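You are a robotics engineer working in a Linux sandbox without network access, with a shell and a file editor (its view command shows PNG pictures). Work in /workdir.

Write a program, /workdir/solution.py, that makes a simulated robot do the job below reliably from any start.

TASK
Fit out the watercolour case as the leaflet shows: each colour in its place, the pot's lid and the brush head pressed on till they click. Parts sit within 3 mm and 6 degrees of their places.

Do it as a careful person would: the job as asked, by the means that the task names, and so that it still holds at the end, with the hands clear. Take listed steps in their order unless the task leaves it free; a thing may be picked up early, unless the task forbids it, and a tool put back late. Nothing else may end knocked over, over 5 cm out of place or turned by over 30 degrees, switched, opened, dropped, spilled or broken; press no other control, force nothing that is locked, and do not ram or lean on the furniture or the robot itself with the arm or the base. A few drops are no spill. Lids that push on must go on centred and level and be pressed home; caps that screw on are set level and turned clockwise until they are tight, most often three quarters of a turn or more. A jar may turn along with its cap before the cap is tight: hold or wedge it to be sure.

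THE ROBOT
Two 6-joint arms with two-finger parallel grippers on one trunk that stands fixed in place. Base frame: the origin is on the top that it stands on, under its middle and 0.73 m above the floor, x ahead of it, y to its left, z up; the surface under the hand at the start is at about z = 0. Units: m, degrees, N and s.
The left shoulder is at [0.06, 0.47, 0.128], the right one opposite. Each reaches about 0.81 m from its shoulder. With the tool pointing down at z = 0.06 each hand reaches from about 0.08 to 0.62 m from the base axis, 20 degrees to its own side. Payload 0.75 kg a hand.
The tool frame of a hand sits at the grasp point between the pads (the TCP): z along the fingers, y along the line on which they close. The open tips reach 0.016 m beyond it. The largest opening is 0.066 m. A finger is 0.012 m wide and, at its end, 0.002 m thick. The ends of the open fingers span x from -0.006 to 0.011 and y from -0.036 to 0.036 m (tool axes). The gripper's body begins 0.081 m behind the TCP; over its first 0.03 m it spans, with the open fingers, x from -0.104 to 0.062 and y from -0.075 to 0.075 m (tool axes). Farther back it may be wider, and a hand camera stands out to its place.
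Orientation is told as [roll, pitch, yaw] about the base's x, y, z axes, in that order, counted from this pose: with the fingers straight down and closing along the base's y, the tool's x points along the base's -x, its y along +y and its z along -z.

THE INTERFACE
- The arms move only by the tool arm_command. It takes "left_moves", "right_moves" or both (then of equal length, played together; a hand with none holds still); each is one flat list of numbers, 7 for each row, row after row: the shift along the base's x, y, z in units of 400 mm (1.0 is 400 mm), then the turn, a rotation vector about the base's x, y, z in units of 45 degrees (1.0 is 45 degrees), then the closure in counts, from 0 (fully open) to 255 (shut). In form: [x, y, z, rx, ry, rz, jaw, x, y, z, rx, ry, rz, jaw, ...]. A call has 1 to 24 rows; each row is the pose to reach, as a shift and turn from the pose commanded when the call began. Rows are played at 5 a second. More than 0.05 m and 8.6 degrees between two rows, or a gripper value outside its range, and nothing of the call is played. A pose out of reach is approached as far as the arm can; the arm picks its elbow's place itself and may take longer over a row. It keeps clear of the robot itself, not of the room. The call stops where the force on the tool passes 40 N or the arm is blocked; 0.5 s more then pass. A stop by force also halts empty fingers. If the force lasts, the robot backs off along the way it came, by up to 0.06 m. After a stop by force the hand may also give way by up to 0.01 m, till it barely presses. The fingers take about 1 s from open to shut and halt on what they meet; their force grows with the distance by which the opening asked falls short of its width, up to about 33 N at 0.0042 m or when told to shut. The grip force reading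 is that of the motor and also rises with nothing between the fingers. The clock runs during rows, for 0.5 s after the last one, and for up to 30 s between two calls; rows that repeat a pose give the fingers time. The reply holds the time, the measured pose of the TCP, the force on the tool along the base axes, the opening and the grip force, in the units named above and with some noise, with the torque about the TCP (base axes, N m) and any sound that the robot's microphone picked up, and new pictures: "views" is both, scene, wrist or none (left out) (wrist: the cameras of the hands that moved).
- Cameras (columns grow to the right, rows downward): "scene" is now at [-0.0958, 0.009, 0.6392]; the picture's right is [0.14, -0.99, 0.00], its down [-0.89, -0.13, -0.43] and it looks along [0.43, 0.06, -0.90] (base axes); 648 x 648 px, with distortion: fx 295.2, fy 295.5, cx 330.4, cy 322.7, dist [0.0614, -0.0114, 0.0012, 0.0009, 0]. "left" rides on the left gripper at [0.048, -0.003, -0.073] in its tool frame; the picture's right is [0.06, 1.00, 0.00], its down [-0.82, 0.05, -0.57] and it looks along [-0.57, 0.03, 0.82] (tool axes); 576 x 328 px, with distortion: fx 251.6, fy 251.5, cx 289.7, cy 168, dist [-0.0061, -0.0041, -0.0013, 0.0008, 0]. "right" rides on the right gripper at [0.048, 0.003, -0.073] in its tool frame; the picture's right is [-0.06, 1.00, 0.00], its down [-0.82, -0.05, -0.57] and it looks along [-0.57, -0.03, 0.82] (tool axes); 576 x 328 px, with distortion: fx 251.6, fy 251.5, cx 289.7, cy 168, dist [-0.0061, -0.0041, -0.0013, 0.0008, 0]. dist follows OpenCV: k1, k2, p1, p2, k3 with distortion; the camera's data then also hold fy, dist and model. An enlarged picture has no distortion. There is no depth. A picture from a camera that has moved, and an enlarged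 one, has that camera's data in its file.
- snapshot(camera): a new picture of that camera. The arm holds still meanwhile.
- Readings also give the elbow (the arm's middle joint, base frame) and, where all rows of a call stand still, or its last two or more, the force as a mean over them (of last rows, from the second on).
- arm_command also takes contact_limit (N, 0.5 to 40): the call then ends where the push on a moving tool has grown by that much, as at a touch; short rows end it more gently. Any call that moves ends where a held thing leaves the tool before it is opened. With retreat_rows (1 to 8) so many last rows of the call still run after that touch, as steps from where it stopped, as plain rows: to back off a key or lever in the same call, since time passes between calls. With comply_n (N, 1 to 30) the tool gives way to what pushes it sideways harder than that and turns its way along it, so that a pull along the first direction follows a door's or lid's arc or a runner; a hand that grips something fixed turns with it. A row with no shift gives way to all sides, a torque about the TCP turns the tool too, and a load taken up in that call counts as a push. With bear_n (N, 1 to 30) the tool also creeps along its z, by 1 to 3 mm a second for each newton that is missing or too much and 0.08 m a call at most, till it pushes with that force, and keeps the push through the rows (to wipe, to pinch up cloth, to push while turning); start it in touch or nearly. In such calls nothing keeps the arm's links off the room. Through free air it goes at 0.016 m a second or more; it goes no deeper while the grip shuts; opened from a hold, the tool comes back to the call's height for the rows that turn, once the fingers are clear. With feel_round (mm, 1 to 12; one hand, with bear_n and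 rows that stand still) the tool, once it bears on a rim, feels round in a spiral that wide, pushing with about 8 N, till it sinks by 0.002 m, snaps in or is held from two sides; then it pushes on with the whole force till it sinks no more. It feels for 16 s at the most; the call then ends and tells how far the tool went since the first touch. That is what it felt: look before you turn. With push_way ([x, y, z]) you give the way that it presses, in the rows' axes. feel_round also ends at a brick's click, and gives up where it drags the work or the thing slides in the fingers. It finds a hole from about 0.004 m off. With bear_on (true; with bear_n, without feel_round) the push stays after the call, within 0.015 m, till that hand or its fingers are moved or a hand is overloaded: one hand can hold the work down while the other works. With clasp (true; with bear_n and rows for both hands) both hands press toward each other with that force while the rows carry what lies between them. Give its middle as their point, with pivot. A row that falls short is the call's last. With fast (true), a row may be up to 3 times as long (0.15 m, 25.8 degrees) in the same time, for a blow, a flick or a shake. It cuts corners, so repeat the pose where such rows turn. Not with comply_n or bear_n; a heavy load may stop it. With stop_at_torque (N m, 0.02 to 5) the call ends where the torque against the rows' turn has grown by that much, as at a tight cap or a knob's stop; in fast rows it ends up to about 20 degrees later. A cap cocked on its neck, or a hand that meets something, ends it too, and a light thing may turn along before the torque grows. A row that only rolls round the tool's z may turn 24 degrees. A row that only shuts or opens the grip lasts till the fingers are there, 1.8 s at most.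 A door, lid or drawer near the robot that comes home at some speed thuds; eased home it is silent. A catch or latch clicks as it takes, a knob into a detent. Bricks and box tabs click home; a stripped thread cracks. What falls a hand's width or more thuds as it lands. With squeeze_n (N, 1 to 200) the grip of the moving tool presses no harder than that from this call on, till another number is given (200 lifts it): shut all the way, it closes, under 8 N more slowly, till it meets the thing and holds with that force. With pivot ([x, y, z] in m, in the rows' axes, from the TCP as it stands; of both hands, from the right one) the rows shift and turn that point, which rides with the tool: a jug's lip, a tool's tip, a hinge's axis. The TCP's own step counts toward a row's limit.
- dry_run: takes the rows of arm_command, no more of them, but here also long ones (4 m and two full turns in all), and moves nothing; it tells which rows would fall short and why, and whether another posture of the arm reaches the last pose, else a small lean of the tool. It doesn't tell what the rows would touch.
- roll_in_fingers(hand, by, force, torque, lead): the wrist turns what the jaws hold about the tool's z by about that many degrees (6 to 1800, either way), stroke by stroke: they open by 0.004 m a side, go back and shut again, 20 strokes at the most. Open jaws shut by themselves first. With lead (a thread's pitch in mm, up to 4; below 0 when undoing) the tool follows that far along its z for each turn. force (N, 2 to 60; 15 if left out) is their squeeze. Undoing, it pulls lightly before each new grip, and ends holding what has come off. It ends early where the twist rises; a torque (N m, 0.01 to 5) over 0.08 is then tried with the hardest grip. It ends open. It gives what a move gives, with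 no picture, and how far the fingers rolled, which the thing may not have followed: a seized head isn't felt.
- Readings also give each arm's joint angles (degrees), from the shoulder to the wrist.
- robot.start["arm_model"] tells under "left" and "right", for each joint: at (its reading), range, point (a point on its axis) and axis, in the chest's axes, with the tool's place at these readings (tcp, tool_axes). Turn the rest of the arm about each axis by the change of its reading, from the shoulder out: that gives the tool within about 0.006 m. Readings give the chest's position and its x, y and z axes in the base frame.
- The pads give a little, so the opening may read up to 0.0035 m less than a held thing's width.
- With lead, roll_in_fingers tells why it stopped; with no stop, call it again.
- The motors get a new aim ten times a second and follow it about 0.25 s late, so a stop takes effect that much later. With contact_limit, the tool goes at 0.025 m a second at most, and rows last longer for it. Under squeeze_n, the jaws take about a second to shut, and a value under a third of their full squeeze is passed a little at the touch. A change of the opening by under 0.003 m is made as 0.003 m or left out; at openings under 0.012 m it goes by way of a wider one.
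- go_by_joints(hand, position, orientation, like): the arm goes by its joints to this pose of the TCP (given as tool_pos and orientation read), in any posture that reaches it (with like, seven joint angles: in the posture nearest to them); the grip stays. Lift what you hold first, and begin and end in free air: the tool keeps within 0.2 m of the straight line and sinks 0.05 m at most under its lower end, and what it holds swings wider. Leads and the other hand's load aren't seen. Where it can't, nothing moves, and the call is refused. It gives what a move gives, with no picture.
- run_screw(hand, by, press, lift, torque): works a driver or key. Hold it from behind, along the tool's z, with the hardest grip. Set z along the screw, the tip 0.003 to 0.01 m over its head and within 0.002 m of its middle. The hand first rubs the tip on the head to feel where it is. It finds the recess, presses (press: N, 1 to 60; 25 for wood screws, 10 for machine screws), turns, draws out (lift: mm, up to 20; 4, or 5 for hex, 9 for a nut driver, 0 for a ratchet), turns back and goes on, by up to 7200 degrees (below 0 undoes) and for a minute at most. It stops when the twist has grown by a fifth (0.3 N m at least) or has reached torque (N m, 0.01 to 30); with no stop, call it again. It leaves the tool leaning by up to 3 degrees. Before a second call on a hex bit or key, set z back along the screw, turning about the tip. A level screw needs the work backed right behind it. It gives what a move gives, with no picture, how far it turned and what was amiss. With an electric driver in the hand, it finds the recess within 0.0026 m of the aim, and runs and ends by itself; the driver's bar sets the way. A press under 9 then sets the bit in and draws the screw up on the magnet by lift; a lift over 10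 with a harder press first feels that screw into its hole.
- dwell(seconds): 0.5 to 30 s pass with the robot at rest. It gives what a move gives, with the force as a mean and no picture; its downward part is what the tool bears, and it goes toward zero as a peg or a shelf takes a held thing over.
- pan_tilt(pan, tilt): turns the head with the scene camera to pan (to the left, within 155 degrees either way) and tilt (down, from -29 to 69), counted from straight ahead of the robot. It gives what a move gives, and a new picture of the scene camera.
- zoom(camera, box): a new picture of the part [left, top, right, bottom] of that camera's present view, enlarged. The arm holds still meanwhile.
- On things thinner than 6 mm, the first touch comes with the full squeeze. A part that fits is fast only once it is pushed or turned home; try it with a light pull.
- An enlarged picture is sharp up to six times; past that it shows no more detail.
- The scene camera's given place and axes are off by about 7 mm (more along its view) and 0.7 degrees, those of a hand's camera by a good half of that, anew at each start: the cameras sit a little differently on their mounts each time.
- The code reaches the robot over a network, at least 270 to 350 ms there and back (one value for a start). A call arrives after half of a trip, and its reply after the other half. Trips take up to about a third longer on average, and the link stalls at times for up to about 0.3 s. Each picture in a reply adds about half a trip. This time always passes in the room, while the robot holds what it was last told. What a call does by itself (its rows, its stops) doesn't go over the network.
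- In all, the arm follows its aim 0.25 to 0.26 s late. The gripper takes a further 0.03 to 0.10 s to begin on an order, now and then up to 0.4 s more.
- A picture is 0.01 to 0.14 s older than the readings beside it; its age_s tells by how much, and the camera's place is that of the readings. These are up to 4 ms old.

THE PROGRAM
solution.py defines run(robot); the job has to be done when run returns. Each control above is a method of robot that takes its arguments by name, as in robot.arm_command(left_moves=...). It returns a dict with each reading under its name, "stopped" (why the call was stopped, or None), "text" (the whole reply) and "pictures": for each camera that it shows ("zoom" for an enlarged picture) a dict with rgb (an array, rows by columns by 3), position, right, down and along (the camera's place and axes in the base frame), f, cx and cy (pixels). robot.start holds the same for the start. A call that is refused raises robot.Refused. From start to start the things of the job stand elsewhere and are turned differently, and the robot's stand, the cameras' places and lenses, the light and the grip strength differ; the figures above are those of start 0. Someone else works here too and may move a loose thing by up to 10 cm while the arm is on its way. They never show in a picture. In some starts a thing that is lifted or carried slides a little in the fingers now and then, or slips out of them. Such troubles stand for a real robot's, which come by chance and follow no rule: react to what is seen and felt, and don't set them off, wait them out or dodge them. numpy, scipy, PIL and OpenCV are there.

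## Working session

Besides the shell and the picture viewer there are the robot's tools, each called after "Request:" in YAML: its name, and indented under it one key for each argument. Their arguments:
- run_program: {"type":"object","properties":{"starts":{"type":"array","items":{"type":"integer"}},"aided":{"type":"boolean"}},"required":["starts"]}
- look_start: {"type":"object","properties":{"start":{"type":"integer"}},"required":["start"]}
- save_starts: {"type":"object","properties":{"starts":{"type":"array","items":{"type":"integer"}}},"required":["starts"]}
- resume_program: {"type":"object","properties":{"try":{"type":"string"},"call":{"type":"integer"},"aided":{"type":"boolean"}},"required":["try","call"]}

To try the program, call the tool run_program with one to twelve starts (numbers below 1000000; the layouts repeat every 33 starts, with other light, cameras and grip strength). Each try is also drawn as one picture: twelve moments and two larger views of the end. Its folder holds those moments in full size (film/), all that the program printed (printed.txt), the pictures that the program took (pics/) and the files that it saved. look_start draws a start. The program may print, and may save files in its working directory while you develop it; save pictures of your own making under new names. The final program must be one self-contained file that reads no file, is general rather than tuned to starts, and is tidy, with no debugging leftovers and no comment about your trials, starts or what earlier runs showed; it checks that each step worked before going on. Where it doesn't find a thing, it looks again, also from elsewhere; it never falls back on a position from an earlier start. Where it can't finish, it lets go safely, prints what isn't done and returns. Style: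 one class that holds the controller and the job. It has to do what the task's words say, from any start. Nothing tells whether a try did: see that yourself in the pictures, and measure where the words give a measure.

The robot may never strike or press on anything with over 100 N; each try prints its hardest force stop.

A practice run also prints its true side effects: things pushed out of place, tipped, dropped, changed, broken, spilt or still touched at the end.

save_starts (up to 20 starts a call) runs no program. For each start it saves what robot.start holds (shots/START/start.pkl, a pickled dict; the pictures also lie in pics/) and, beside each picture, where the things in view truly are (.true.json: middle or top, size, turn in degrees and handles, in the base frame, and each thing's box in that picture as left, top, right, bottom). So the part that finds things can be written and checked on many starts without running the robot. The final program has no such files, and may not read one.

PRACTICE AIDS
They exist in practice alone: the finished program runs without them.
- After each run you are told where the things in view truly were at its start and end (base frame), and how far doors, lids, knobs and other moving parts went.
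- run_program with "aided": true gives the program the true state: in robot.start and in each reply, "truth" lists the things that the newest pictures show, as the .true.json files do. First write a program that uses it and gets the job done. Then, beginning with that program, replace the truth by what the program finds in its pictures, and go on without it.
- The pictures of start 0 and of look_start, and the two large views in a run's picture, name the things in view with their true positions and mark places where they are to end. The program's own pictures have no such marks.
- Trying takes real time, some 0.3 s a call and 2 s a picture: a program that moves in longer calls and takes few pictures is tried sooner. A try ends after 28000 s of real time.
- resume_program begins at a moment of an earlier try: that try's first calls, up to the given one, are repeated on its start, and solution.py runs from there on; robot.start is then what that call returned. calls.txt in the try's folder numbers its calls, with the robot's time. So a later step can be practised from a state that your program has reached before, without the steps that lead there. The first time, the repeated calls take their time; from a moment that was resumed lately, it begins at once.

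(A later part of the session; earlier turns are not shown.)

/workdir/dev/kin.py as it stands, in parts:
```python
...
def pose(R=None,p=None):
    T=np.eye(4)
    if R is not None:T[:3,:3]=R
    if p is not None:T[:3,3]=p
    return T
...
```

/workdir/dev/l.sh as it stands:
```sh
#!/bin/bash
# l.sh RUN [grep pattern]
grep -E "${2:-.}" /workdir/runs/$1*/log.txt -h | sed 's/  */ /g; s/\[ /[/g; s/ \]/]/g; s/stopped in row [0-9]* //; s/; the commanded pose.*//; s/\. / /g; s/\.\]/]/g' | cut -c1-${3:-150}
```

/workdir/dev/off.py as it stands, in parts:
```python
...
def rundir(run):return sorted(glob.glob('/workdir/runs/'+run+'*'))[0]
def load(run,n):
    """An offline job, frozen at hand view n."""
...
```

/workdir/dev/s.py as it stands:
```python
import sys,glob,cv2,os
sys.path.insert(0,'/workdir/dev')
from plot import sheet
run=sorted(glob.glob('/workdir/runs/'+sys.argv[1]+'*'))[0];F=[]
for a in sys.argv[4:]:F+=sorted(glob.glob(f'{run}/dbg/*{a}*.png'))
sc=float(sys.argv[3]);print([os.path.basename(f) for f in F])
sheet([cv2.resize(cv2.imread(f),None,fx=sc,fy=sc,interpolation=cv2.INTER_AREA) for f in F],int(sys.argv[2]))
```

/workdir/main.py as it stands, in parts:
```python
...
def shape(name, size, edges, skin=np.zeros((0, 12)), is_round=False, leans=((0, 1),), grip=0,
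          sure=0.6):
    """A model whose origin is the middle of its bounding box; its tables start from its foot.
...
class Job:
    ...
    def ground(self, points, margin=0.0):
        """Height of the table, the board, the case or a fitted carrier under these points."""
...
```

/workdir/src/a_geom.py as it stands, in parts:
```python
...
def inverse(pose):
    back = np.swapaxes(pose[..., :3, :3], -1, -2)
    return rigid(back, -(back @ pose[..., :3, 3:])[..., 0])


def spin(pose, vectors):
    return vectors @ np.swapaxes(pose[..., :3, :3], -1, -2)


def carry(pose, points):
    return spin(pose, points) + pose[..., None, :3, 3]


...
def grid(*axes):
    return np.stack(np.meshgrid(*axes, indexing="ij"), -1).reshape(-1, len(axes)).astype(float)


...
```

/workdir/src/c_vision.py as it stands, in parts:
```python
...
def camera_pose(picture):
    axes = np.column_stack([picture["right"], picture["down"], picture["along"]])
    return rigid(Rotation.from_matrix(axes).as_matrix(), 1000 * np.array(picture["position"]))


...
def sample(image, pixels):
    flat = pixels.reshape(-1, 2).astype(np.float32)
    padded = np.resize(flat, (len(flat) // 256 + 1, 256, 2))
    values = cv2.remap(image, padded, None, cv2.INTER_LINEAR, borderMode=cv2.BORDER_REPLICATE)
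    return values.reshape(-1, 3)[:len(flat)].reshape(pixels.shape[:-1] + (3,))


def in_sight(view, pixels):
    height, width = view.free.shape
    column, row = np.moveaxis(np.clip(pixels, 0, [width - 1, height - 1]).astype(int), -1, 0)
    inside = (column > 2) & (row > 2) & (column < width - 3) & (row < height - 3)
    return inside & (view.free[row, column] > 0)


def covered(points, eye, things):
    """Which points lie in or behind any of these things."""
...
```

View /workdir/start0/pics/000_scene.png

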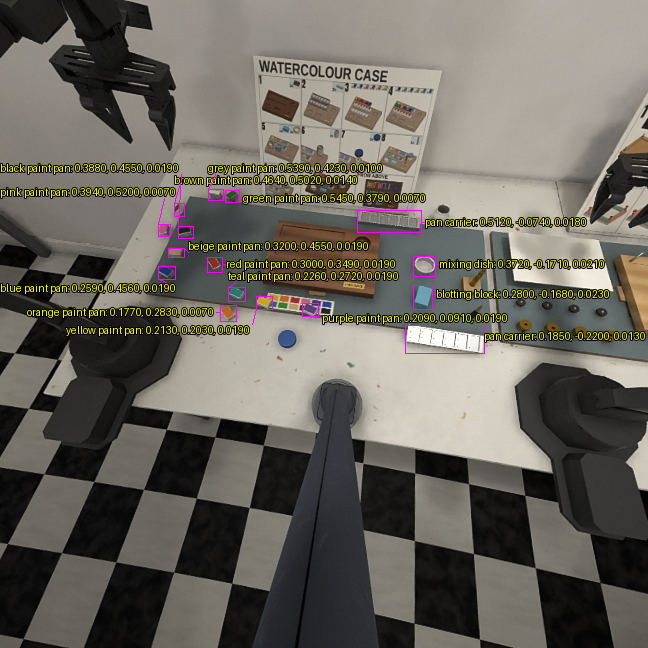

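```bash
cd /workdir && dev/l.sh 023 . 140 | grep -v inspect | sed -n 1,150p
```

```text
16 110s survey [('stand', 0.55), ('handle', 0.61), ('pan', 0.65), ('pan', 0.64)] missing []
16 110s == plan far carrier right stage 8.26 lean [0 0] [408 -191 18] [168 -5 6]
17 144s refind 0.79 [2.17 -2.03 -2.1 -0.16 0.03 -0.09]
17 156s took 37.60 38.00
17 158s STOPPED (right hand): the held thing left the tool
17 158s TROUBLE (right hand): the held thing left the tool
17 169s survey [('stand', 0.54), ('handle', 0.6), ('pan', 0.65), ('pan', 0.62)] missing []
17 169s == plan far carrier right stage 8.30 lean [0 0] [391 -173 18] [162 -13 6]
18 203s refind 0.80 [2.18 -2.05 -2.01 -0.2 0 -0.13]
18 213s took 37.60 38.00
19 217s grasp 0.59 [-0.67 -0.2 0.86 -0.12 -0.14 0.16]
19 222s lower -3.00 [-0.07 -0.82 5.23 -0.03] -> [-0.4 0.19 -1.49 0.11 0.13 -0.03] f [-0 1 6]
19 224s lower -6.00 [-0.4 0.19 -1.49 -0.03] -> [-0.25 0.77 -1.7 0.34 -0.03 -0.13] f [1 2 11]
19 229s == plan far carrier left final 2.45 lean [0 0] [161 -13 6] [427 112 35]
20 242s refind 0.76 [1.39 -0.28 -1.11 -0.19 -0.17 0.19]
20 255s took 37.60 38.00
21 259s grasp 0.66 [1.83 0.03 -0.74 -0 0.11 -0.02]
22 259s reg 0.44 0.44 [0.06 -0.53 -0.51 -0.06 -0.02 0.02]
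23 264s grasp 0.68 [-0.03 0 -0.02 -0 0.03 -0.03]
24 264s reg 0.48 0.48 [0.15 -0.6 -0.7 -0.08 0.02 0.03]
24 282s lower -1.30 [-0.14 -0.44 8.41 0.01] -> [-0.96 -1.63 3.32 -0.32 -0.12 -0.35] f [2 -3 10]
25 284s grasp 0.67 [0.09 0.03 -0.06 -0.03 -1.31 -0.02]
26 284s reg 0.46 0.46 [0.37 0.13 -0.57 -0.2 0.08 -0.03]
26 302s lower -1.30 [-0.74 -0.24 8.06 0.01] -> [-0.2 -1.17 3.4 -0.31 -0.24 -0.02] f [-6 6 6]
26 319s BEAR 10 {'feel_round': 3} 17s [-0.18 -1.78 1.68 0.24 -0.52 1.65] f [-3 3 10] [[0.0004, -0.0008, -0.0018]] None
26 321s lower -5.30 [-0.18 -1.78 1.68 1.65] -> [0.18 -3.8 1.46 -1.31 -0.74 -0.23] f [2 -2 12]
27 329s reg 0.54 0.54 [0.06 -0.3 -0.27 -0.01 0.03 0.03]
28 329s CHECK far carrier False 0.75 [0.4 -6.36 2.94 -1.5 -0.32 0]
28 329s == plan far carrier left final 2.62 lean [2 0] [427 106 38] [427 112 35]
29 333s refind 0.81 [0.08 0.63 1.07 0.34 -0.07 -0.02]
29 345s STOPPED (left hand): the held thing left the tool
29 345s took 0.00 38.00
29 345s TROUBLE (left hand): the held thing left the tool
29 355s survey [('stand', 0.54), ('pan', 0.65), ('pan', 0.64)] missing []
29 355s == plan far carrier left final 2.43 lean [1 0] [425 105 41] [427 112 35]
30 388s refind 0.81 [2.13 1.3 -1.31 -0.11 0.06 -0.26]
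30 400s took 37.60 38.00
31 402s grasp 0.68 [1.07 0.04 -0.04 -0.02 -0.54 0.06]
32 402s reg 0.42 0.42 [-0.12 -0.22 -0.51 -0.02 -0.02 0.06]
33 405s grasp 0.69 [-0.41 0.02 0.19 -0.01 0.12 -0.01]
34 405s reg 0.45 0.45 [0.07 -0.63 -0.84 -0.08 -0.02 0.04]
34 422s lower -1.30 [0.66 -0.46 7.62 -0.06] -> [0.91 -0.92 5 -0.28 -0.27 -0.15] f [2 -2 14]
35 425s grasp 0.68 [-0.04 0.01 0 0.01 0.05 -0.02]
36 425s reg 0.47 0.47 [-0.05 -0.36 -0.46 -0.04 0.03 0.05]
36 437s lower -1.30 [0.17 0.1 8.61 0.07] -> [2.15 -1.74 5.32 -0.39 -0.5 0.06] f [3 -3 12]
36 454s BEAR 10 {'feel_round': 3} 17s [-0.88 2.21 1 -1.06 -0.75 -0.62] f [1 -1 9] [[-0.0035, 0.004, -0.0045]] None
36 456s lower -5.30 [-0.88 2.21 1 -0.62] -> [-0.01 0.87 0.61 0.23 -0.06 -0.72] f [-12 12 7]
37 462s reg 0.54 0.54 [-0.25 -0.49 -0.43 -0.06 0.09 0.08]
38 462s CHECK far carrier True 0.75 [0.53 -0.55 0.71 -0.21 -0.01 0.03]
38 462s == plan near carrier right final 8.81 lean [30 30] [474 -208 18] [367 113 35]
39 473s refind 0.69 [-3.79 -26.23 -1.95 -0.64 0.13 -0.03]
39 473s == plan near carrier right stage 8.43 lean [1 0] [470 -235 16] [164 -6 6]
40 486s refind 0.77 [5.17 23.14 -0.01 0.42 0.06 -0.11]
40 486s == plan near carrier right stage 8.72 lean [0 0] [475 -211 16] [156 -44 6]
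41 492s refind 0.78 [-0.02 0.05 0.13 -0.03 0.05 0.05]
41 502s took 37.60 38.00
42 507s grasp 0.57 [-0.57 -0.17 1.27 -0.13 -0.51 0.36]
42 512s lower -3.00 [0.17 -0.2 4.9 0.26] -> [-0.21 0.13 -1.4 -0.08 -0.06 0.06] f [1 -0 7]
42 513s lower -6.00 [-0.21 0.13 -1.4 0.06] -> [-0.21 0.26 -1.41 0.02 -0.07 0.06] f [-1 -5 8]
42 520s == plan near carrier left final 2.35 lean [0 0] [155 -44 6] [367 113 35]
43 532s refind 0.47 [0 0 0 0 0 0]
43 532s TROUBLE the carrier is not where it was
43 543s survey [('stand', 0.54), ('pan', 0.64), ('pan', 0.62)] missing []
43 543s == plan near carrier right stage 9.34 lean [16 15] [118 -101 7] [163 11 6]
44 578s refind 0.77 [0.53 2.53 -1.47 -0.14 -0.19 -0.11]
44 590s took 37.60 38.00
45 595s grasp 0.62 [-0.09 -0.08 0.43 -0.09 -0.53 0.03]
45 599s lower -3.00 [-0.13 -0.09 5.98 -0.04] -> [-0.09 0.47 -1.53 -0.13 0.03 -0.14] f [-1 0 3]
45 601s lower -6.00 [-0.09 0.47 -1.53 -0.14] -> [-0.08 1.49 -1.87 0.28 0.01 -0.17] f [0 0 8]
45 607s == plan near carrier left final 2.03 lean [0 0] [163 12 6] [367 113 35]
46 619s refind 0.76 [1.71 -1.66 -1.21 -0.27 -0.03 -0.07]
46 633s took 37.60 38.00
47 637s grasp 0.66 [0.84 0.01 -0.42 -0.06 -0.52 -0.15]
48 637s reg 0.55 0.55 [-0.37 -0.23 -0.63 0.05 0.02 -0]
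49 642s grasp 0.68 [0.27 0.03 -0.14 -0.06 -0.05 -0.02]
50 642s reg 0.55 0.55 [-0.17 -0.36 -0.84 0.05 0.01 0]
50 659s lower -1.30 [1.21 -1.76 7.71 0.01] -> [2.02 -2.13 5.47 -0.53 -0.24 0.09] f [3 -3 11]
51 661s grasp 0.68 [0.23 0.01 -0.34 -0.05 0.47 -0]
52 661s reg 0.53 0.53 [-0.17 -0.29 -0.67 0.07 -0.02 0.02]
52 668s lower -1.30 [-0.15 0.07 6.63 -0.08] -> [0.97 -0.98 5.9 -0.13 -0.43 0.01] f [1 -1 13]
52 685s BEAR 10 {'feel_round': 3} 17s [-1.29 2.78 0.72 -2.61 -1.55 -0.35] f [2 -1 10] [[-0.003, 0.0041, -0.0049]] None
52 687s lower -5.30 [-1.29 2.78 0.72 -0.35] -> [-3.09 3.81 0.57 0.29 0.35 0.05] f [-3 8 6]
53 696s reg 0.61 0.61 [1.23 -1.32 -1 0.08 -0.2 -0.1]
54 696s CHECK near carrier True 0.73 [-0.24 0.67 0.94 -0.05 -0.29 0.09]
54 696s == plan yellow left final 2.81 lean [26 8] [349 491 18] [428 177 44]
55 706s refind 0.41 [0 0 0 0 0 0]
55 706s TROUBLE the pan is not where it was
55 716s survey [('stand', 0.55), ('handle', 0.59), ('pan', 0.65), ('pan', 0.63)] missing []
55 716s == plan yellow left final 2.80 lean [25 8] [350 492 17] [428 177 44]
56 748s refind 0.39 [0 0 0 0 0 0]
56 748s TROUBLE the pan is not where it was
56 757s survey [('stand', 0.55), ('pan', 0.65), ('pan', 0.61)] missing []
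56 757s == plan yellow left final 2.79 lean [25 8] [350 492 17] [428 177 44]
57 788s refind 0.39 [0 0 0 0 0 0]
57 788s TROUBLE the pan is not where it was
57 797s survey [('stand', 0.53), ('handle', 0.6), ('pan', 0.65), ('pan', 0.62)] missing []
57 797s == plan yellow left final 2.79 lean [25 8] [350 492 16] [428 177 44]
58 828s refind 0.37 [0 0 0 0 0 0]
58 828s TROUBLE the pan is not where it was
58 837s survey [('stand', 0.53), ('handle', 0.59), ('pan', 0.65), ('pan', 0.62)] missing []
58 837s == plan yellow left final 2.79 lean [25 8] [350 492 16] [428 177 44]
59 866s refind 0.40 [0 0 0 0 0 0]
59 866s TROUBLE the pan is not where it was
59 875s survey [('stand', 0.55), ('handle', 0.59), ('pan', 0.65), ('pan', 0.62)] missing []
59 875s == plan yellow left final 2.79 lean [25 8] [350 492 16] [428 177 44]
60 904s refind 0.40 [0 0 0 0 0 0]
60 904s TROUBLE the pan is not where it was
60 912s survey [('stand', 0.54), ('handle', 0.59), ('pan', 0.64), ('pan', 0.62)] missing []
60 912s == plan orange left final 2.33 lean [0 0] [214 322 19] [428 151 44]
61 941s refind 0.82 [1.08 0.78 -0.63 -0.43 -0.79 0.2]
61 952s took 30.00 31.00
62 955s grasp 0.77 [0.71 0.07 0.49 0.02 -0.49 0.02]
63 955s reg 0.16 0.62 [1.85 -1.34 -0.71 -0.08 -0.03 -0.02] base [-0.09 0.14 0.01]
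64 962s grasp 0.76 [0.08 -0.03 -0.09 -0.02 0.19 0.05]
65 962s reg 0.19 0.62 [2.34 -1.73 -1.33 -0.14 -0.1 -0.14] base [0.2 0.03 -0.04]
65 972s lower -1.50 [-0.18 0.02 7.37 0.09] -> [-1.04 0.99 -0.05 0.4 -0.08 0.2] f [-2 2 4]
65 974s lower -5.50 [-1.04 0.99 -0.05 0.2] -> [-0.83 0.97 -0.14 0.3 -0.08 0.2] f [-2 1 10]
66 980s reg 0.26 0.72 [1.68 -1.94 -1.18 0.01 0.02 -0.07] base [-0.38 0.04 0.09]
67 980s CHECK orange True 0.78 [-0.24 -0.08 -0.16 -0.24 0.71 -0.16]
67 980s == plan red left final 1.75 lean [0 0] [548 405 7] [427 125 44]
68 988s refind 0.84 [0.9 3.66 -1.68 -0.08 -0.96 -0.09]
68 997s took 30.00 31.00
69 1002s grasp 0.75 [0.12 0.09 0.05 -0.02 -0.63 0.03]
70 1002s reg 0.16 0.68 [1.85 -2.14 -1.42 -0.04 -0.06 -0.11] base [0.26 0.05 -0]
71 1009s grasp 0.75 [0.06 0.01 -0.11 -0.02 0.05 0.07]
72 1009s reg 0.13 0.71 [1.91 -2.02 -1.64 -0.07 -0.05 -0.13] base [0.09 -0.02 -0.02]
72 1027s lower -1.50 [-0.78 0.76 6.56 0] -> [0.08 0.26 3.71 0.12 0.05 0.19] f [1 -0 12]
73 1028s grasp 0.74 [0 -0.02 -0 0 0 0]
74 1028s reg 0.14 0.72 [1.92 -1.91 -1.22 -0.09 -0.02 -0.13] base [0.06 -0.02 -0.04]
74 1034s lower -1.50 [0.49 0.08 7.29 0.12] -> [1.11 -1.6 4.99 -0.58 -0.45 -0.49] f [-1 0 10]
74 1043s STOPPED (left hand): it sank and bears again, or is held from two sides
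74 1043s BEAR 10 {'feel_round': 3} 9s [-1.98 2.56 -0.45 -0.69 -0.95 -0.59] f [1 -0 10] [[-0.0034, 0.0043, -0.0052]] (left hand): it sank and
74 1045s lower -5.50 [-1.98 2.56 -0.45 -0.59] -> [2.96 -2.56 8.51 -0.9 -1.03 -0.31] f [-7 6 -1]
75 1054s reg 0.28 0.72 [1.5 -2.16 -0.58 -0.1 0.02 -0.1] base [-0.31 0.04 0.03]
76 1054s CHECK red False 0.68 [3.94 -2.83 10.31 -3.72 1.65 0.05]
76 1054s == plan red left final 1.69 lean [4 0] [431 122 54] [427 125 44]
77 1058s refind 0.35 [0 0 0 0 0 0]
77 1058s TROUBLE the pan is not where it was
77 1068s survey [('stand', 0.55), ('handle', 0.59), ('pan', 0.66), ('pan', 0.64)] missing []
77 1068s == plan red left final 1.90 lean [1 0] [431 122 48] [427 125 44]
78 1100s refind 0.51 [-0.04 0.64 1.18 -0.46 0.69 -0.12]
78 1114s took 30.00 31.00
79 1116s grasp 0.75 [1.04 0.12 -0.22 0.13 -1.09 -0.27]
80 1116s reg 0.20 0.62 [1.65 -2.28 -0.86 0 0.01 -0.03] base [0.1 0.07 0.03]
81 1120s grasp 0.73 [-0.03 -0.09 0.11 -0.03 0.06 0.02]
82 1120s reg 0.14 0.69 [1.89 -2.35 -1.4 -0.03 0.02 -0.14] base [0.21 -0 -0.02]
82 1128s lower -1.50 [0.3 0.17 6.72 0.01] -> [0.36 -0.05 4.25 0.16 -0.17 -0.09] f [0 -0 11]
83 1131s grasp 0.72 [0.08 0.03 -0.21 0.06 -0.01 0.02]
84 1131s reg 0.18 0.71 [1.84 -2.15 -1.15 -0.09 0.1 -0.16] base [0.06 -0.03 -0.06]
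84 1141s lower -1.50 [-0.09 -0.13 6.89 -0.06] -> [1.45 -1.49 4.98 -0.41 -0.33 -0.07] f [1 -1 10]
```

```bash
cd /workdir && dev/l.sh 023 "lower|BEAR|CHECK" 112 | sed -n 28,110p; python dev/s.py 023 2 1.0 065_register 082_register 082_grasp 081_grasp 066_register 067_check
```

```text
74 1045s lower -5.50 [-1.98 2.56 -0.45 -0.59] -> [2.96 -2.56 8.51 -0.9 -1.03 -0.31] f [-7 6 -1]
76 1054s CHECK red False 0.68 [3.94 -2.83 10.31 -3.72 1.65 0.05]
82 1128s lower -1.50 [0.3 0.17 6.72 0.01] -> [0.36 -0.05 4.25 0.16 -0.17 -0.09] f [0 -0 11]
84 1141s lower -1.50 [-0.09 -0.13 6.89 -0.06] -> [1.45 -1.49 4.98 -0.41 -0.33 -0.07] f [1 -1 10]
84 1150s BEAR 10 {'feel_round': 3} 9s [-2.38 1.96 -0.57 -0.74 -1.2 0.01] f [2 -1 10] [[-0.004, 0.0037, -0.0053]]
84 1152s lower -5.50 [-2.38 1.96 -0.57 0.01] -> [2.32 -2.12 8.95 -0.84 -1.21 -0.11] f [-8 6 0]
86 1160s CHECK red False 0.58 [3.91 -0.32 14.19 0.99 0.12 -0.19]
94 1458s lower -3.00 [0.17 0.2 7.71 -0.34] -> [0.53 0.08 -1.39 -0.04 -0.05 -0.32] f [-1 0 6]
94 1460s lower -6.00 [0.53 0.08 -1.39 -0.32] -> [1.06 -0.14 -1.57 0.08 -0.3 -0.24] f [-1 1 11]
101 1576s lower -1.50 [-0.07 0.29 8.39 -0.16] -> [2.08 -1.49 5.13 -0.68 -0.36 0.22] f [3 -2 10]
103 1597s lower -1.50 [0.88 0.89 7.9 0.11] -> [1.9 0.02 -0.04 -0.22 0.01 0.23] f [2 0 6]
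103 1599s lower -5.50 [1.9 0.02 -0.04 0.23] -> [1.97 -0.01 -0.18 -0.33 -0.18 0.26] f [4 -1 12]
105 1605s CHECK purple True 0.87 [0.39 -0.26 -0.27 -0.26 -0.06 -0.08]
111 1693s lower -1.50 [0.17 0.19 6.67 0.05] -> [0.52 -0.97 2.63 -0.44 -0.21 -0.04] f [2 -3 9]
113 1712s lower -1.50 [0.2 -0.46 6.29 0.07] -> [0.81 -0.37 4.04 -0.53 -0.37 -0.09] f [-1 0 8]
113 1729s BEAR 10 {'feel_round': 3} 17s [0.41 0.41 3.51 -1.7 0.29 -4.67] f [-4 -2 10] [[0.0008, 0.0019, -0.0011]
115 1749s lower -1.50 [2.76 3.25 6.82 -0.03] -> [10.85 7.84 4.2 -0.27 -0.78 1.35] f [-6 4 9]
115 1766s BEAR 10 {'feel_round': 3} 17s [8.31 9.82 3.14 -0.72 -1.9 2.33] f [-1 -0 10] [[-0.0029, 0.0017, -0.001]
117 1787s lower -1.50 [0.95 -0.73 6.98 0.12] -> [1.7 -1.55 4.34 -0.67 -0.23 0.02] f [4 -4 11]
117 1804s BEAR 10 {'feel_round': 3} 17s [1.38 3.07 0.11 -2.24 -0.92 0.88] f [0 -1 10] [[-0.0006, 0.0051, -0.0046
117 1806s lower -5.50 [1.38 3.07 0.11 0.88] -> [0.16 3.86 -0.35 0.51 -0.43 0.14] f [-5 9 3]
119 1813s CHECK blue False 0.66 [-0.59 0.95 -0.54 -6.24 -1.03 0.31]
124 1848s lower -1.50 [0.42 -0.08 7.97 -0.02] -> [0.98 -1.73 4.24 -0.62 -0.36 -0.03] f [4 -4 12]
126 1859s lower -1.50 [0.31 -0.09 7.08 0.1] -> [1.22 -1.32 4.69 -0.82 -0.35 -0.09] f [-4 5 8]
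126 1876s BEAR 10 {'feel_round': 3} 17s [0.1 -0.86 4.27 -1.73 -1.1 0.66] f [0 -0 10] [[-0.0013, 0.0007, -0.0005]
128 1886s lower -1.50 [-0.32 0.06 8.43 0.08] -> [1.1 0.14 -0.21 -0 -0.3 -0.27] f [-1 0 4]
128 1888s lower -5.50 [1.1 0.14 -0.21 -0.27] -> [1.33 0.21 -0.37 -0.2 -0.2 -0.08] f [1 1 10]
130 1894s CHECK blue True 0.87 [0.03 -0.44 -0.37 -0.46 -0.16 -0.22]
135 1929s lower -1.50 [0.05 -0.08 7.38 -0.12] -> [2.28 -2.24 5.11 -0.34 -0.38 0.24] f [2 -1 13]
137 1942s lower -1.50 [0.41 -0.32 7.37 -0.04] -> [1.76 -1.06 5.25 -0.58 -0.38 -0.05] f [1 0 13]
137 1952s BEAR 10 {'feel_round': 3} 9s [-1.59 1.71 0.21 -0.82 -1.35 0.13] f [1 -1 10] [[-0.0037, 0.0033, -0.005]
137 1953s lower -5.50 [-1.59 1.71 0.21 0.13] -> [1.19 -0.28 5.08 -0.69 -0.47 0.15] f [-9 7 3]
139 1961s CHECK teal False 0.62 [1.16 1.3 5.18 -0.93 -0.23 -1.31]
365 3988s lower -1.50 [0.03 -0.04 8.18 0.01] -> [2.27 -2.08 3.99 -0.26 -0.54 -0.05] f [-0 -0 11]
367 3995s lower -1.50 [0.16 -0.01 8.13 0.19] -> [2.85 -2.29 4.29 -0.5 -0.82 -0.08] f [0 1 9]
367 4004s BEAR 10 {'feel_round': 3} 9s [-1.37 1.03 -1.19 -1.01 -1.52 -0.33] f [1 -1 10] [[-0.0044, 0.0035, -0.00
367 4006s lower -5.50 [-1.37 1.03 -1.19 -0.33] -> [0.8 -0.85 4.81 -0.67 -0.35 -0.27] f [-10 10 2]
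369 4014s CHECK green False 0.72 [0.39 0.24 -0.5 2.65 -5.84 0.17]
419 4495s lower -1.50 [0.43 0.09 7.36 -0] -> [1.21 -0.95 4.43 -0.48 -0.44 0.08] f [0 0 13]
421 4502s lower -1.50 [-0.09 0.02 7 -0.02] -> [1.28 -1.85 5.07 -0.45 -0.33 0.16] f [0 -1 15]
421 4519s BEAR 10 {'feel_round': 3} 17s [2.33 -3.26 4.55 -0.77 -0.7 0.74] f [-0 -0 10] [[0.001, -0.0017, -0.0002
423 4540s lower -1.50 [0.75 -0.64 7.87 -0.03] -> [1.49 -1.24 4.9 -0.43 -0.29 0.06] f [2 -2 14]
423 4547s BEAR 10 {'feel_round': 3} 7s [-1.52 2.35 -0.37 -0.54 -0.58 0.24] f [1 -1 10] [[-0.0029, 0.0039, -0.005
423 4548s lower -5.50 [-1.52 2.35 -0.37 0.24] -> [0.46 0.74 3.12 -0.34 -0.58 0.13] f [-8 9 -0]
425 4556s CHECK green False 0.85 [2.45 -1.72 4.73 -0.86 -0.37 0.24]
430 4594s lower -1.50 [0.23 0.22 8.07 -0.13] -> [2.09 -1.91 4.6 -0.28 -0.28 0.05] f [2 0 14]
432 4603s lower -1.50 [0.27 -0.14 7.94 0.14] -> [1.44 -1.63 4.65 -0.43 -0.44 -0.17] f [1 -0 15]
432 4613s BEAR 10 {'feel_round': 3} 10s [-1.78 1.97 -0.18 -0.03 -0.67 -0.88] f [1 -0 10] [[-0.0033, 0.0039, -0.0
432 4614s lower -5.50 [-1.78 1.97 -0.18 -0.88] -> [0.5 0.72 1.4 0.17 0.06 0.05] f [-12 11 3]
434 4623s CHECK green True 0.83 [0.07 0.48 -0.08 -0.22 -0.53 0.08]
445 4924s lower -1.50 [0.13 0.02 8.52 -0.17] -> [-0.61 -1.65 3.09 -0.27 -0.12 0.02] f [-0 1 9]
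447 4943s lower -1.50 [0.73 -0.13 8.33 0.08] -> [1.04 -0.97 4.36 -0.34 -0.48 -0.01] f [-0 -1 9]
447 4960s BEAR 10 {'feel_round': 3} 17s [1.75 -0.2 3.06 0.74 -0.23 0.56] f [-2 4 10] [[0.0008, -0.0002, -0.0012]
449 4980s lower -1.50 [-0.38 0.44 6.87 -0.45] -> [-0.53 0.69 -0.06 0.02 0.18 -0.05] f [-0 -0 7]
449 4982s lower -5.50 [-0.53 0.69 -0.06 -0.05] -> [-0.54 0.89 -0.26 0.01 0.2 0.25] f [-1 4 12]
451 4989s CHECK brown True 0.67 [0.28 0.71 0.13 1.93 1.4 -0.16]
456 5031s lower -1.50 [-0.5 0.12 7.2 -0.06] -> [0.99 -1.29 4.57 -0.26 -0.27 -0.17] f [2 -4 12]
458 5047s lower -1.50 [0.16 0.15 7.66 0.01] -> [1.11 -1.03 5.14 -0.61 -0.32 0.11] f [-2 3 9]
458 5053s BEAR 10 {'feel_round': 3} 6s [-2.08 1.68 -0.36 -1.31 -0.5 0.53] f [1 -1 10] [[-0.0028, 0.0032, -0.0053
458 5055s lower -5.50 [-2.08 1.68 -0.36 0.53] -> [3.49 -3.02 6.86 -0.82 -1.12 -0.32] f [-6 8 -1]
460 5063s CHECK grey False 0.67 [7.44 -2.64 8.91 3.17 -0.44 0.36]
465 5106s lower -1.50 [-0.1 -0.09 7.34 0.08] -> [1.04 -2.15 4.2 -0.53 -0.22 0.1] f [2 -2 10]
467 5118s lower -1.50 [0.36 -0.27 7.3 0] -> [1.63 -1.84 4.87 -0.7 -0.3 0.02] f [-5 5 8]
467 5124s BEAR 10 {'feel_round': 3} 7s [-0.39 1.56 -0.34 -0.58 0.17 -0.11] f [-1 0 10] [[-0.0019, 0.0035, -0.005
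467 5126s lower -5.50 [-0.39 1.56 -0.34 -0.11] -> [-0.45 0.58 1.85 -0.01 -0.09 -0.1] f [-11 13 -1]
469 5134s CHECK grey False 0.60 [0.3 2.37 3.89 2.58 0.45 0.11]
475 5190s lower -1.50 [1 -1.16 10.3 -0.03] -> [1.19 -1.46 5.37 -0.78 -0.64 -0.13] f [3 -3 27]
478 5226s lower -3.00 [0.45 0.04 2.64 0.08] -> [1.31 -2.54 -2.4 -0.84 -0.11 0.28] f [-0 5 4]
478 5227s lower -6.00 [1.31 -2.54 -2.4 0.28] -> [1.43 -2.63 -2.38 -0.94 -0.12 -0.12] f [2 -4 13]
484 5338s lower -1.50 [-0.41 -0.18 7.8 0.09] -> [0.65 -2 4.96 -0.45 -0.28 0.08] f [0 -1 9]
486 5358s lower -1.50 [-0.69 -0.29 7.64 -0.32] -> [1.75 -2.7 5.04 -0.67 -0.3 -0.06] f [1 -3 13]
486 5375s BEAR 10 {'feel_round': 3} 17s [2.75 -2.83 3.29 -0.88 -0.77 0.3] f [-0 -0 10] [[0.0008, -0.0001, -0.001
488 5388s lower -1.50 [0.36 -0.2 7.39 0.1] -> [1.19 -0.96 4.76 -0.38 -0.48 0.03] f [0 1 11]
488 5395s BEAR 10 {'feel_round': 3} 7s [-2.27 1.96 -0.86 -0.9 -1.21 0.56] f [1 -1 10] [[-0.0033, 0.0035, -0.0052
488 5397s lower -5.50 [-2.27 1.96 -0.86 0.56] -> [2.31 -2.7 7.49 -1.19 -1.07 -0.13] f [-6 8 -1]
490 5405s CHECK grey False 0.68 [4.72 -4.85 9.41 -1.77 -0.08 -0.64]
495 5436s lower -1.50 [-0.23 0.24 7.58 0.09] -> [2.42 -0.31 4.33 0.04 -0.23 -0.03] f [-2 0 8]
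497 5445s lower -1.50 [-0.06 0.14 8.15 0.12] -> [1.56 -2.27 3.92 -0.68 -0.1 0.21] f [-0 1 9]
497 5452s BEAR 10 {'feel_round': 3} 7s [-0.19 0.99 -1.16 -0.68 -0.5 0.09] f [1 -1 10] [[-0.002, 0.0035, -0.0051]
497 5453s lower -5.50 [-0.19 0.99 -1.16 0.09] -> [2.01 -3.71 7.12 -1.48 -0.82 -0.33] f [-6 8 -0]
499 5462s CHECK black False 0.56 [3.4 -4.37 11.47 -2 0.51 -0.49]
505 5505s lower -1.50 [0.18 -0.28 8.15 -0.15] -> [-0.62 0.51 -0.61 -0.05 0.08 -0.03] f [1 -2 5]
505 5507s lower -5.50 [-0.62 0.51 -0.61 -0.03] -> [-0.5 0.58 -0.8 -0.15 0.08 -0.03] f [4 -3 10]
['065_register.png', '082_register.png', '081_grasp.png', '066_register.png', '067_check.png']
```

View /tmp/a.png

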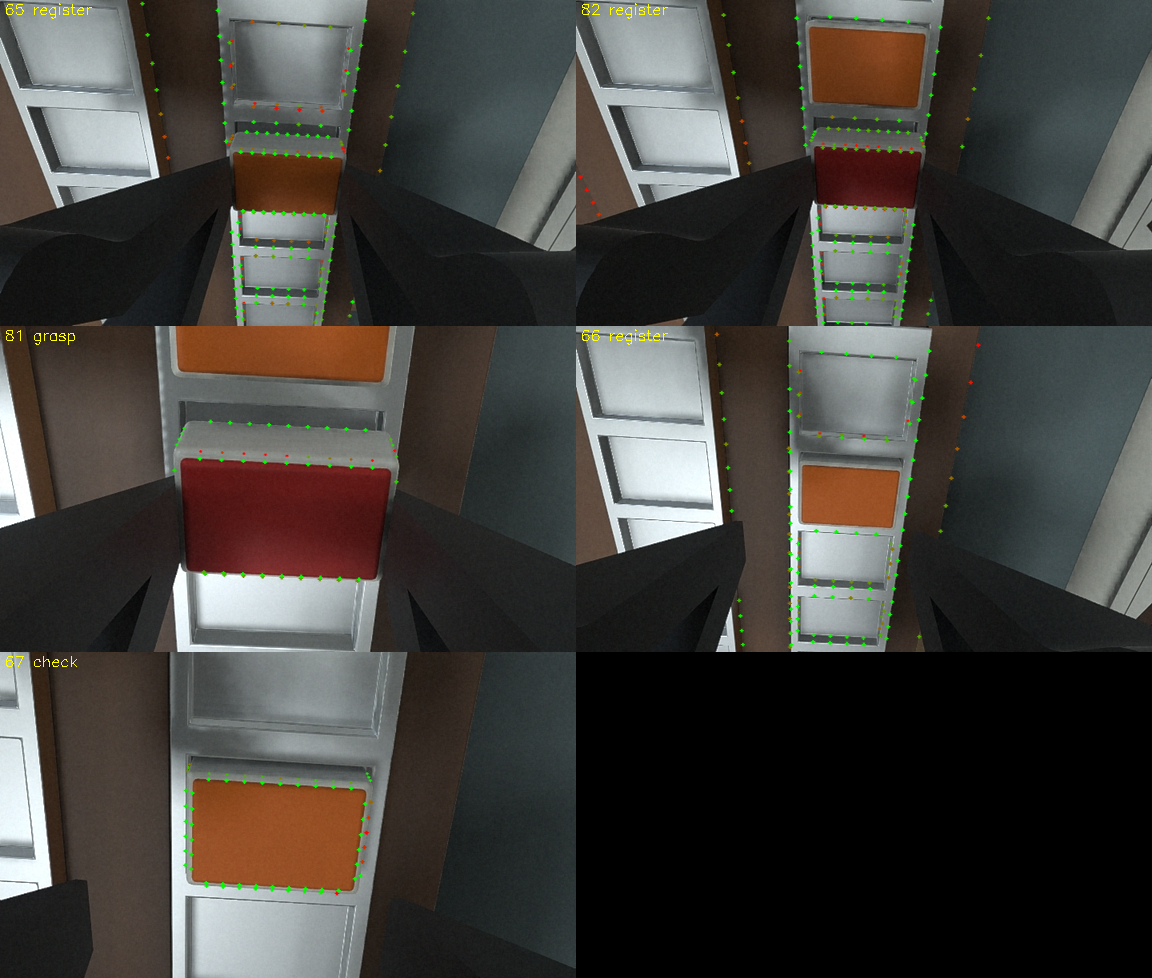

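```bash
cd /workdir && cat > dev/wb.py <<'EOF'
from off import *
run=sys.argv[1]
R={}
for f in sorted(glob.glob(rundir(run)+'/dbg/*.pkl'))[::int(sys.argv[2])]:
    n=int(os.path.basename(f)[:3]);J=load(run,n);v=J.view
    if n<8 and len(J.things)<2:continue
    px=grid(*[np.linspace(5,s-5,40) for s in v.free.shape[::-1]]);px=px[in_sight(v,px)]
    rays=spin(v.pose,np.column_stack([(px-v.centre)/v.f,np.ones(len(px))]))
    P=v.pose[:3,3]+rays*(12-v.pose[2,3])/rays[:,2:]
    ok=rays[:,2]<-.3
    h1,h2=J.ground(P,8),J.ground(P,-8);ok&=(h1==h2)&~covered(P,v.pose[:3,3],J.things[2:])&(P[:,0]<540)&(P[:,0]>120)&(P[:,1]>-300)
    c=sample(v.smooth,px)
    for k,(lo,hi) in dict(table=(-1,6),slate=(6,20),wood=(20,36)).items():
        m=ok&(h1>lo)&(h1<hi)
        if m.sum()>80:R.setdefault((J.p['camera'],k),[]).append((n,*np.median(c[m],0)))
print(J.casts)
for k,a in sorted(R.items()):
    a=np.array(a);c=a[:,1:]/a[:,1:].mean(1,keepdims=True)
    print(k,len(a),'chroma',np.median(c,0),'sd',c.std(0),'level',np.percentile(a[:,1:].mean(1),[0,10,50,90,100]).round())
EOF
cd dev && python wb.py 023 3; ls ../shots | head -50; ls ../runs
```

```text
{'scene': array([0.99, 1.02, 0.99]), 'left': array([0.8 , 1.05, 1.15]), 'right': array([1.03, 1.01, 0.96])}
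('left', 'slate') 120 chroma [0.89 1.05 1.06] sd [0.07 0.02 0.06] level [ 43.  60.  74.  87. 106.]
('left', 'table') 34 chroma [0.99 1.03 0.99] sd [0.01 0.   0.01] level [ 91. 111. 139. 170. 178.]
('left', 'wood') 88 chroma [1.2  0.98 0.83] sd [0.03 0.   0.03] level [ 44.  63.  73.  89. 107.]
('right', 'slate') 33 chroma [0.93 1.03 1.03] sd [0.01 0.   0.  ] level [61. 68. 76. 84. 88.]
('right', 'table') 14 chroma [1.03 1.01 0.96] sd [0.   0.   0.01] level [ 75. 155. 159. 180. 184.]
('right', 'wood') 9 chroma [1.29 0.96 0.74] sd [0.04 0.   0.04] level [61. 61. 68. 74. 80.]
0
1
10
11
2
3
4
5
6
7
8
9
001_start0
003_start0
004_start0
005_start0
006_start0
007_start0
008_start0
009_start0
009_start1
009_start2
010_start0
011_start1
012_start10
012_start11
012_start2
012_start3
012_start33
012_start4
012_start5
012_start6
012_start7
012_start8
012_start9
013_start1
013_start3
013_start5
014_start1
015_start1
015_start2
016_start1
017_start1
018_start1
019_start1
019_start2
019_start3
020_start1
021_start1
022_start1
023_start1
```

```bash
cd /workdir/dev && cat > wb2.py <<'EOF'
from off import *
for s in range(12):
    st=pickle.load(open(f'/workdir/shots/{s}/start.pkl','rb'));p=st['pictures']['scene'];pose=camera_pose(p)
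    K=np.array([[p['f'],0,p['cx']],[0,p['f'],p['cy']],[0,0,1]])
    def col(P):
        px=cv2.projectPoints(carry(inverse(pose),P),np.zeros(3),np.zeros(3),K,np.array(p['dist']))[0][:,0]
        return np.median(sample(p['rgb'].astype(np.float32),px),0)
    t=col(grid(np.arange(90,170,8),np.arange(-200,200,10),[0]));sl=col(grid(np.arange(230,490,10),np.r_[-250:-150:10,300:400:10],[12]));w=col(grid(np.arange(290,430,5),np.arange(20,150,5),[34]))
    print(s,t/t.mean(),t.mean().round(),sl/t,(sl/t)/(sl/t).mean(),w/t,(w/t)/(w/t).mean())
EOF
python wb2.py
```

```text
0 [1.04 1.01 0.95] 193.0 [0.41 0.45 0.47] [0.92 1.01 1.06] [0.53 0.38 0.29] [1.32 0.95 0.73]
1 [1.   1.02 0.99] 178.0 [0.38 0.43 0.45] [0.9  1.02 1.07] [0.44 0.32 0.25] [1.32 0.95 0.74]
2 [0.98 1.02 1.  ] 214.0 [0.34 0.39 0.4 ] [0.9  1.03 1.06] [0.41 0.29 0.23] [1.3  0.95 0.75]
3 [0.98 1.   1.02] 194.0 [0.35 0.39 0.41] [0.91 1.02 1.07] [0.45 0.32 0.25] [1.33 0.95 0.73]
4 [1.01 1.02 0.97] 196.0 [0.39 0.44 0.46] [0.91 1.02 1.07] [0.43 0.31 0.24] [1.32 0.95 0.73]
5 [1.02 1.02 0.97] 211.0 [0.4  0.45 0.46] [0.92 1.03 1.05] [0.48 0.34 0.27] [1.31 0.95 0.74]
6 [0.99 1.   1.  ] 206.0 [0.4  0.45 0.47] [0.91 1.03 1.06] [0.48 0.34 0.27] [1.32 0.95 0.74]
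7 [1.01 1.02 0.97] 198.0 [0.4  0.44 0.46] [0.92 1.02 1.06] [0.47 0.33 0.26] [1.32 0.94 0.74]
8 [0.99 1.02 0.99] 193.0 [0.36 0.4  0.41] [0.92 1.03 1.05] [0.43 0.31 0.24] [1.32 0.95 0.74]
9 [1.03 1.02 0.95] 177.0 [0.42 0.48 0.51] [0.89 1.02 1.09] [0.52 0.37 0.28] [1.33 0.95 0.73]
10 [1.05 1.03 0.92] 181.0 [0.4  0.45 0.47] [0.92 1.02 1.06] [0.54 0.39 0.29] [1.33 0.95 0.72]
11 [0.99 1.03 0.99] 149.0 [0.39 0.44 0.46] [0.9  1.02 1.08] [0.51 0.36 0.28] [1.33 0.95 0.73]
```

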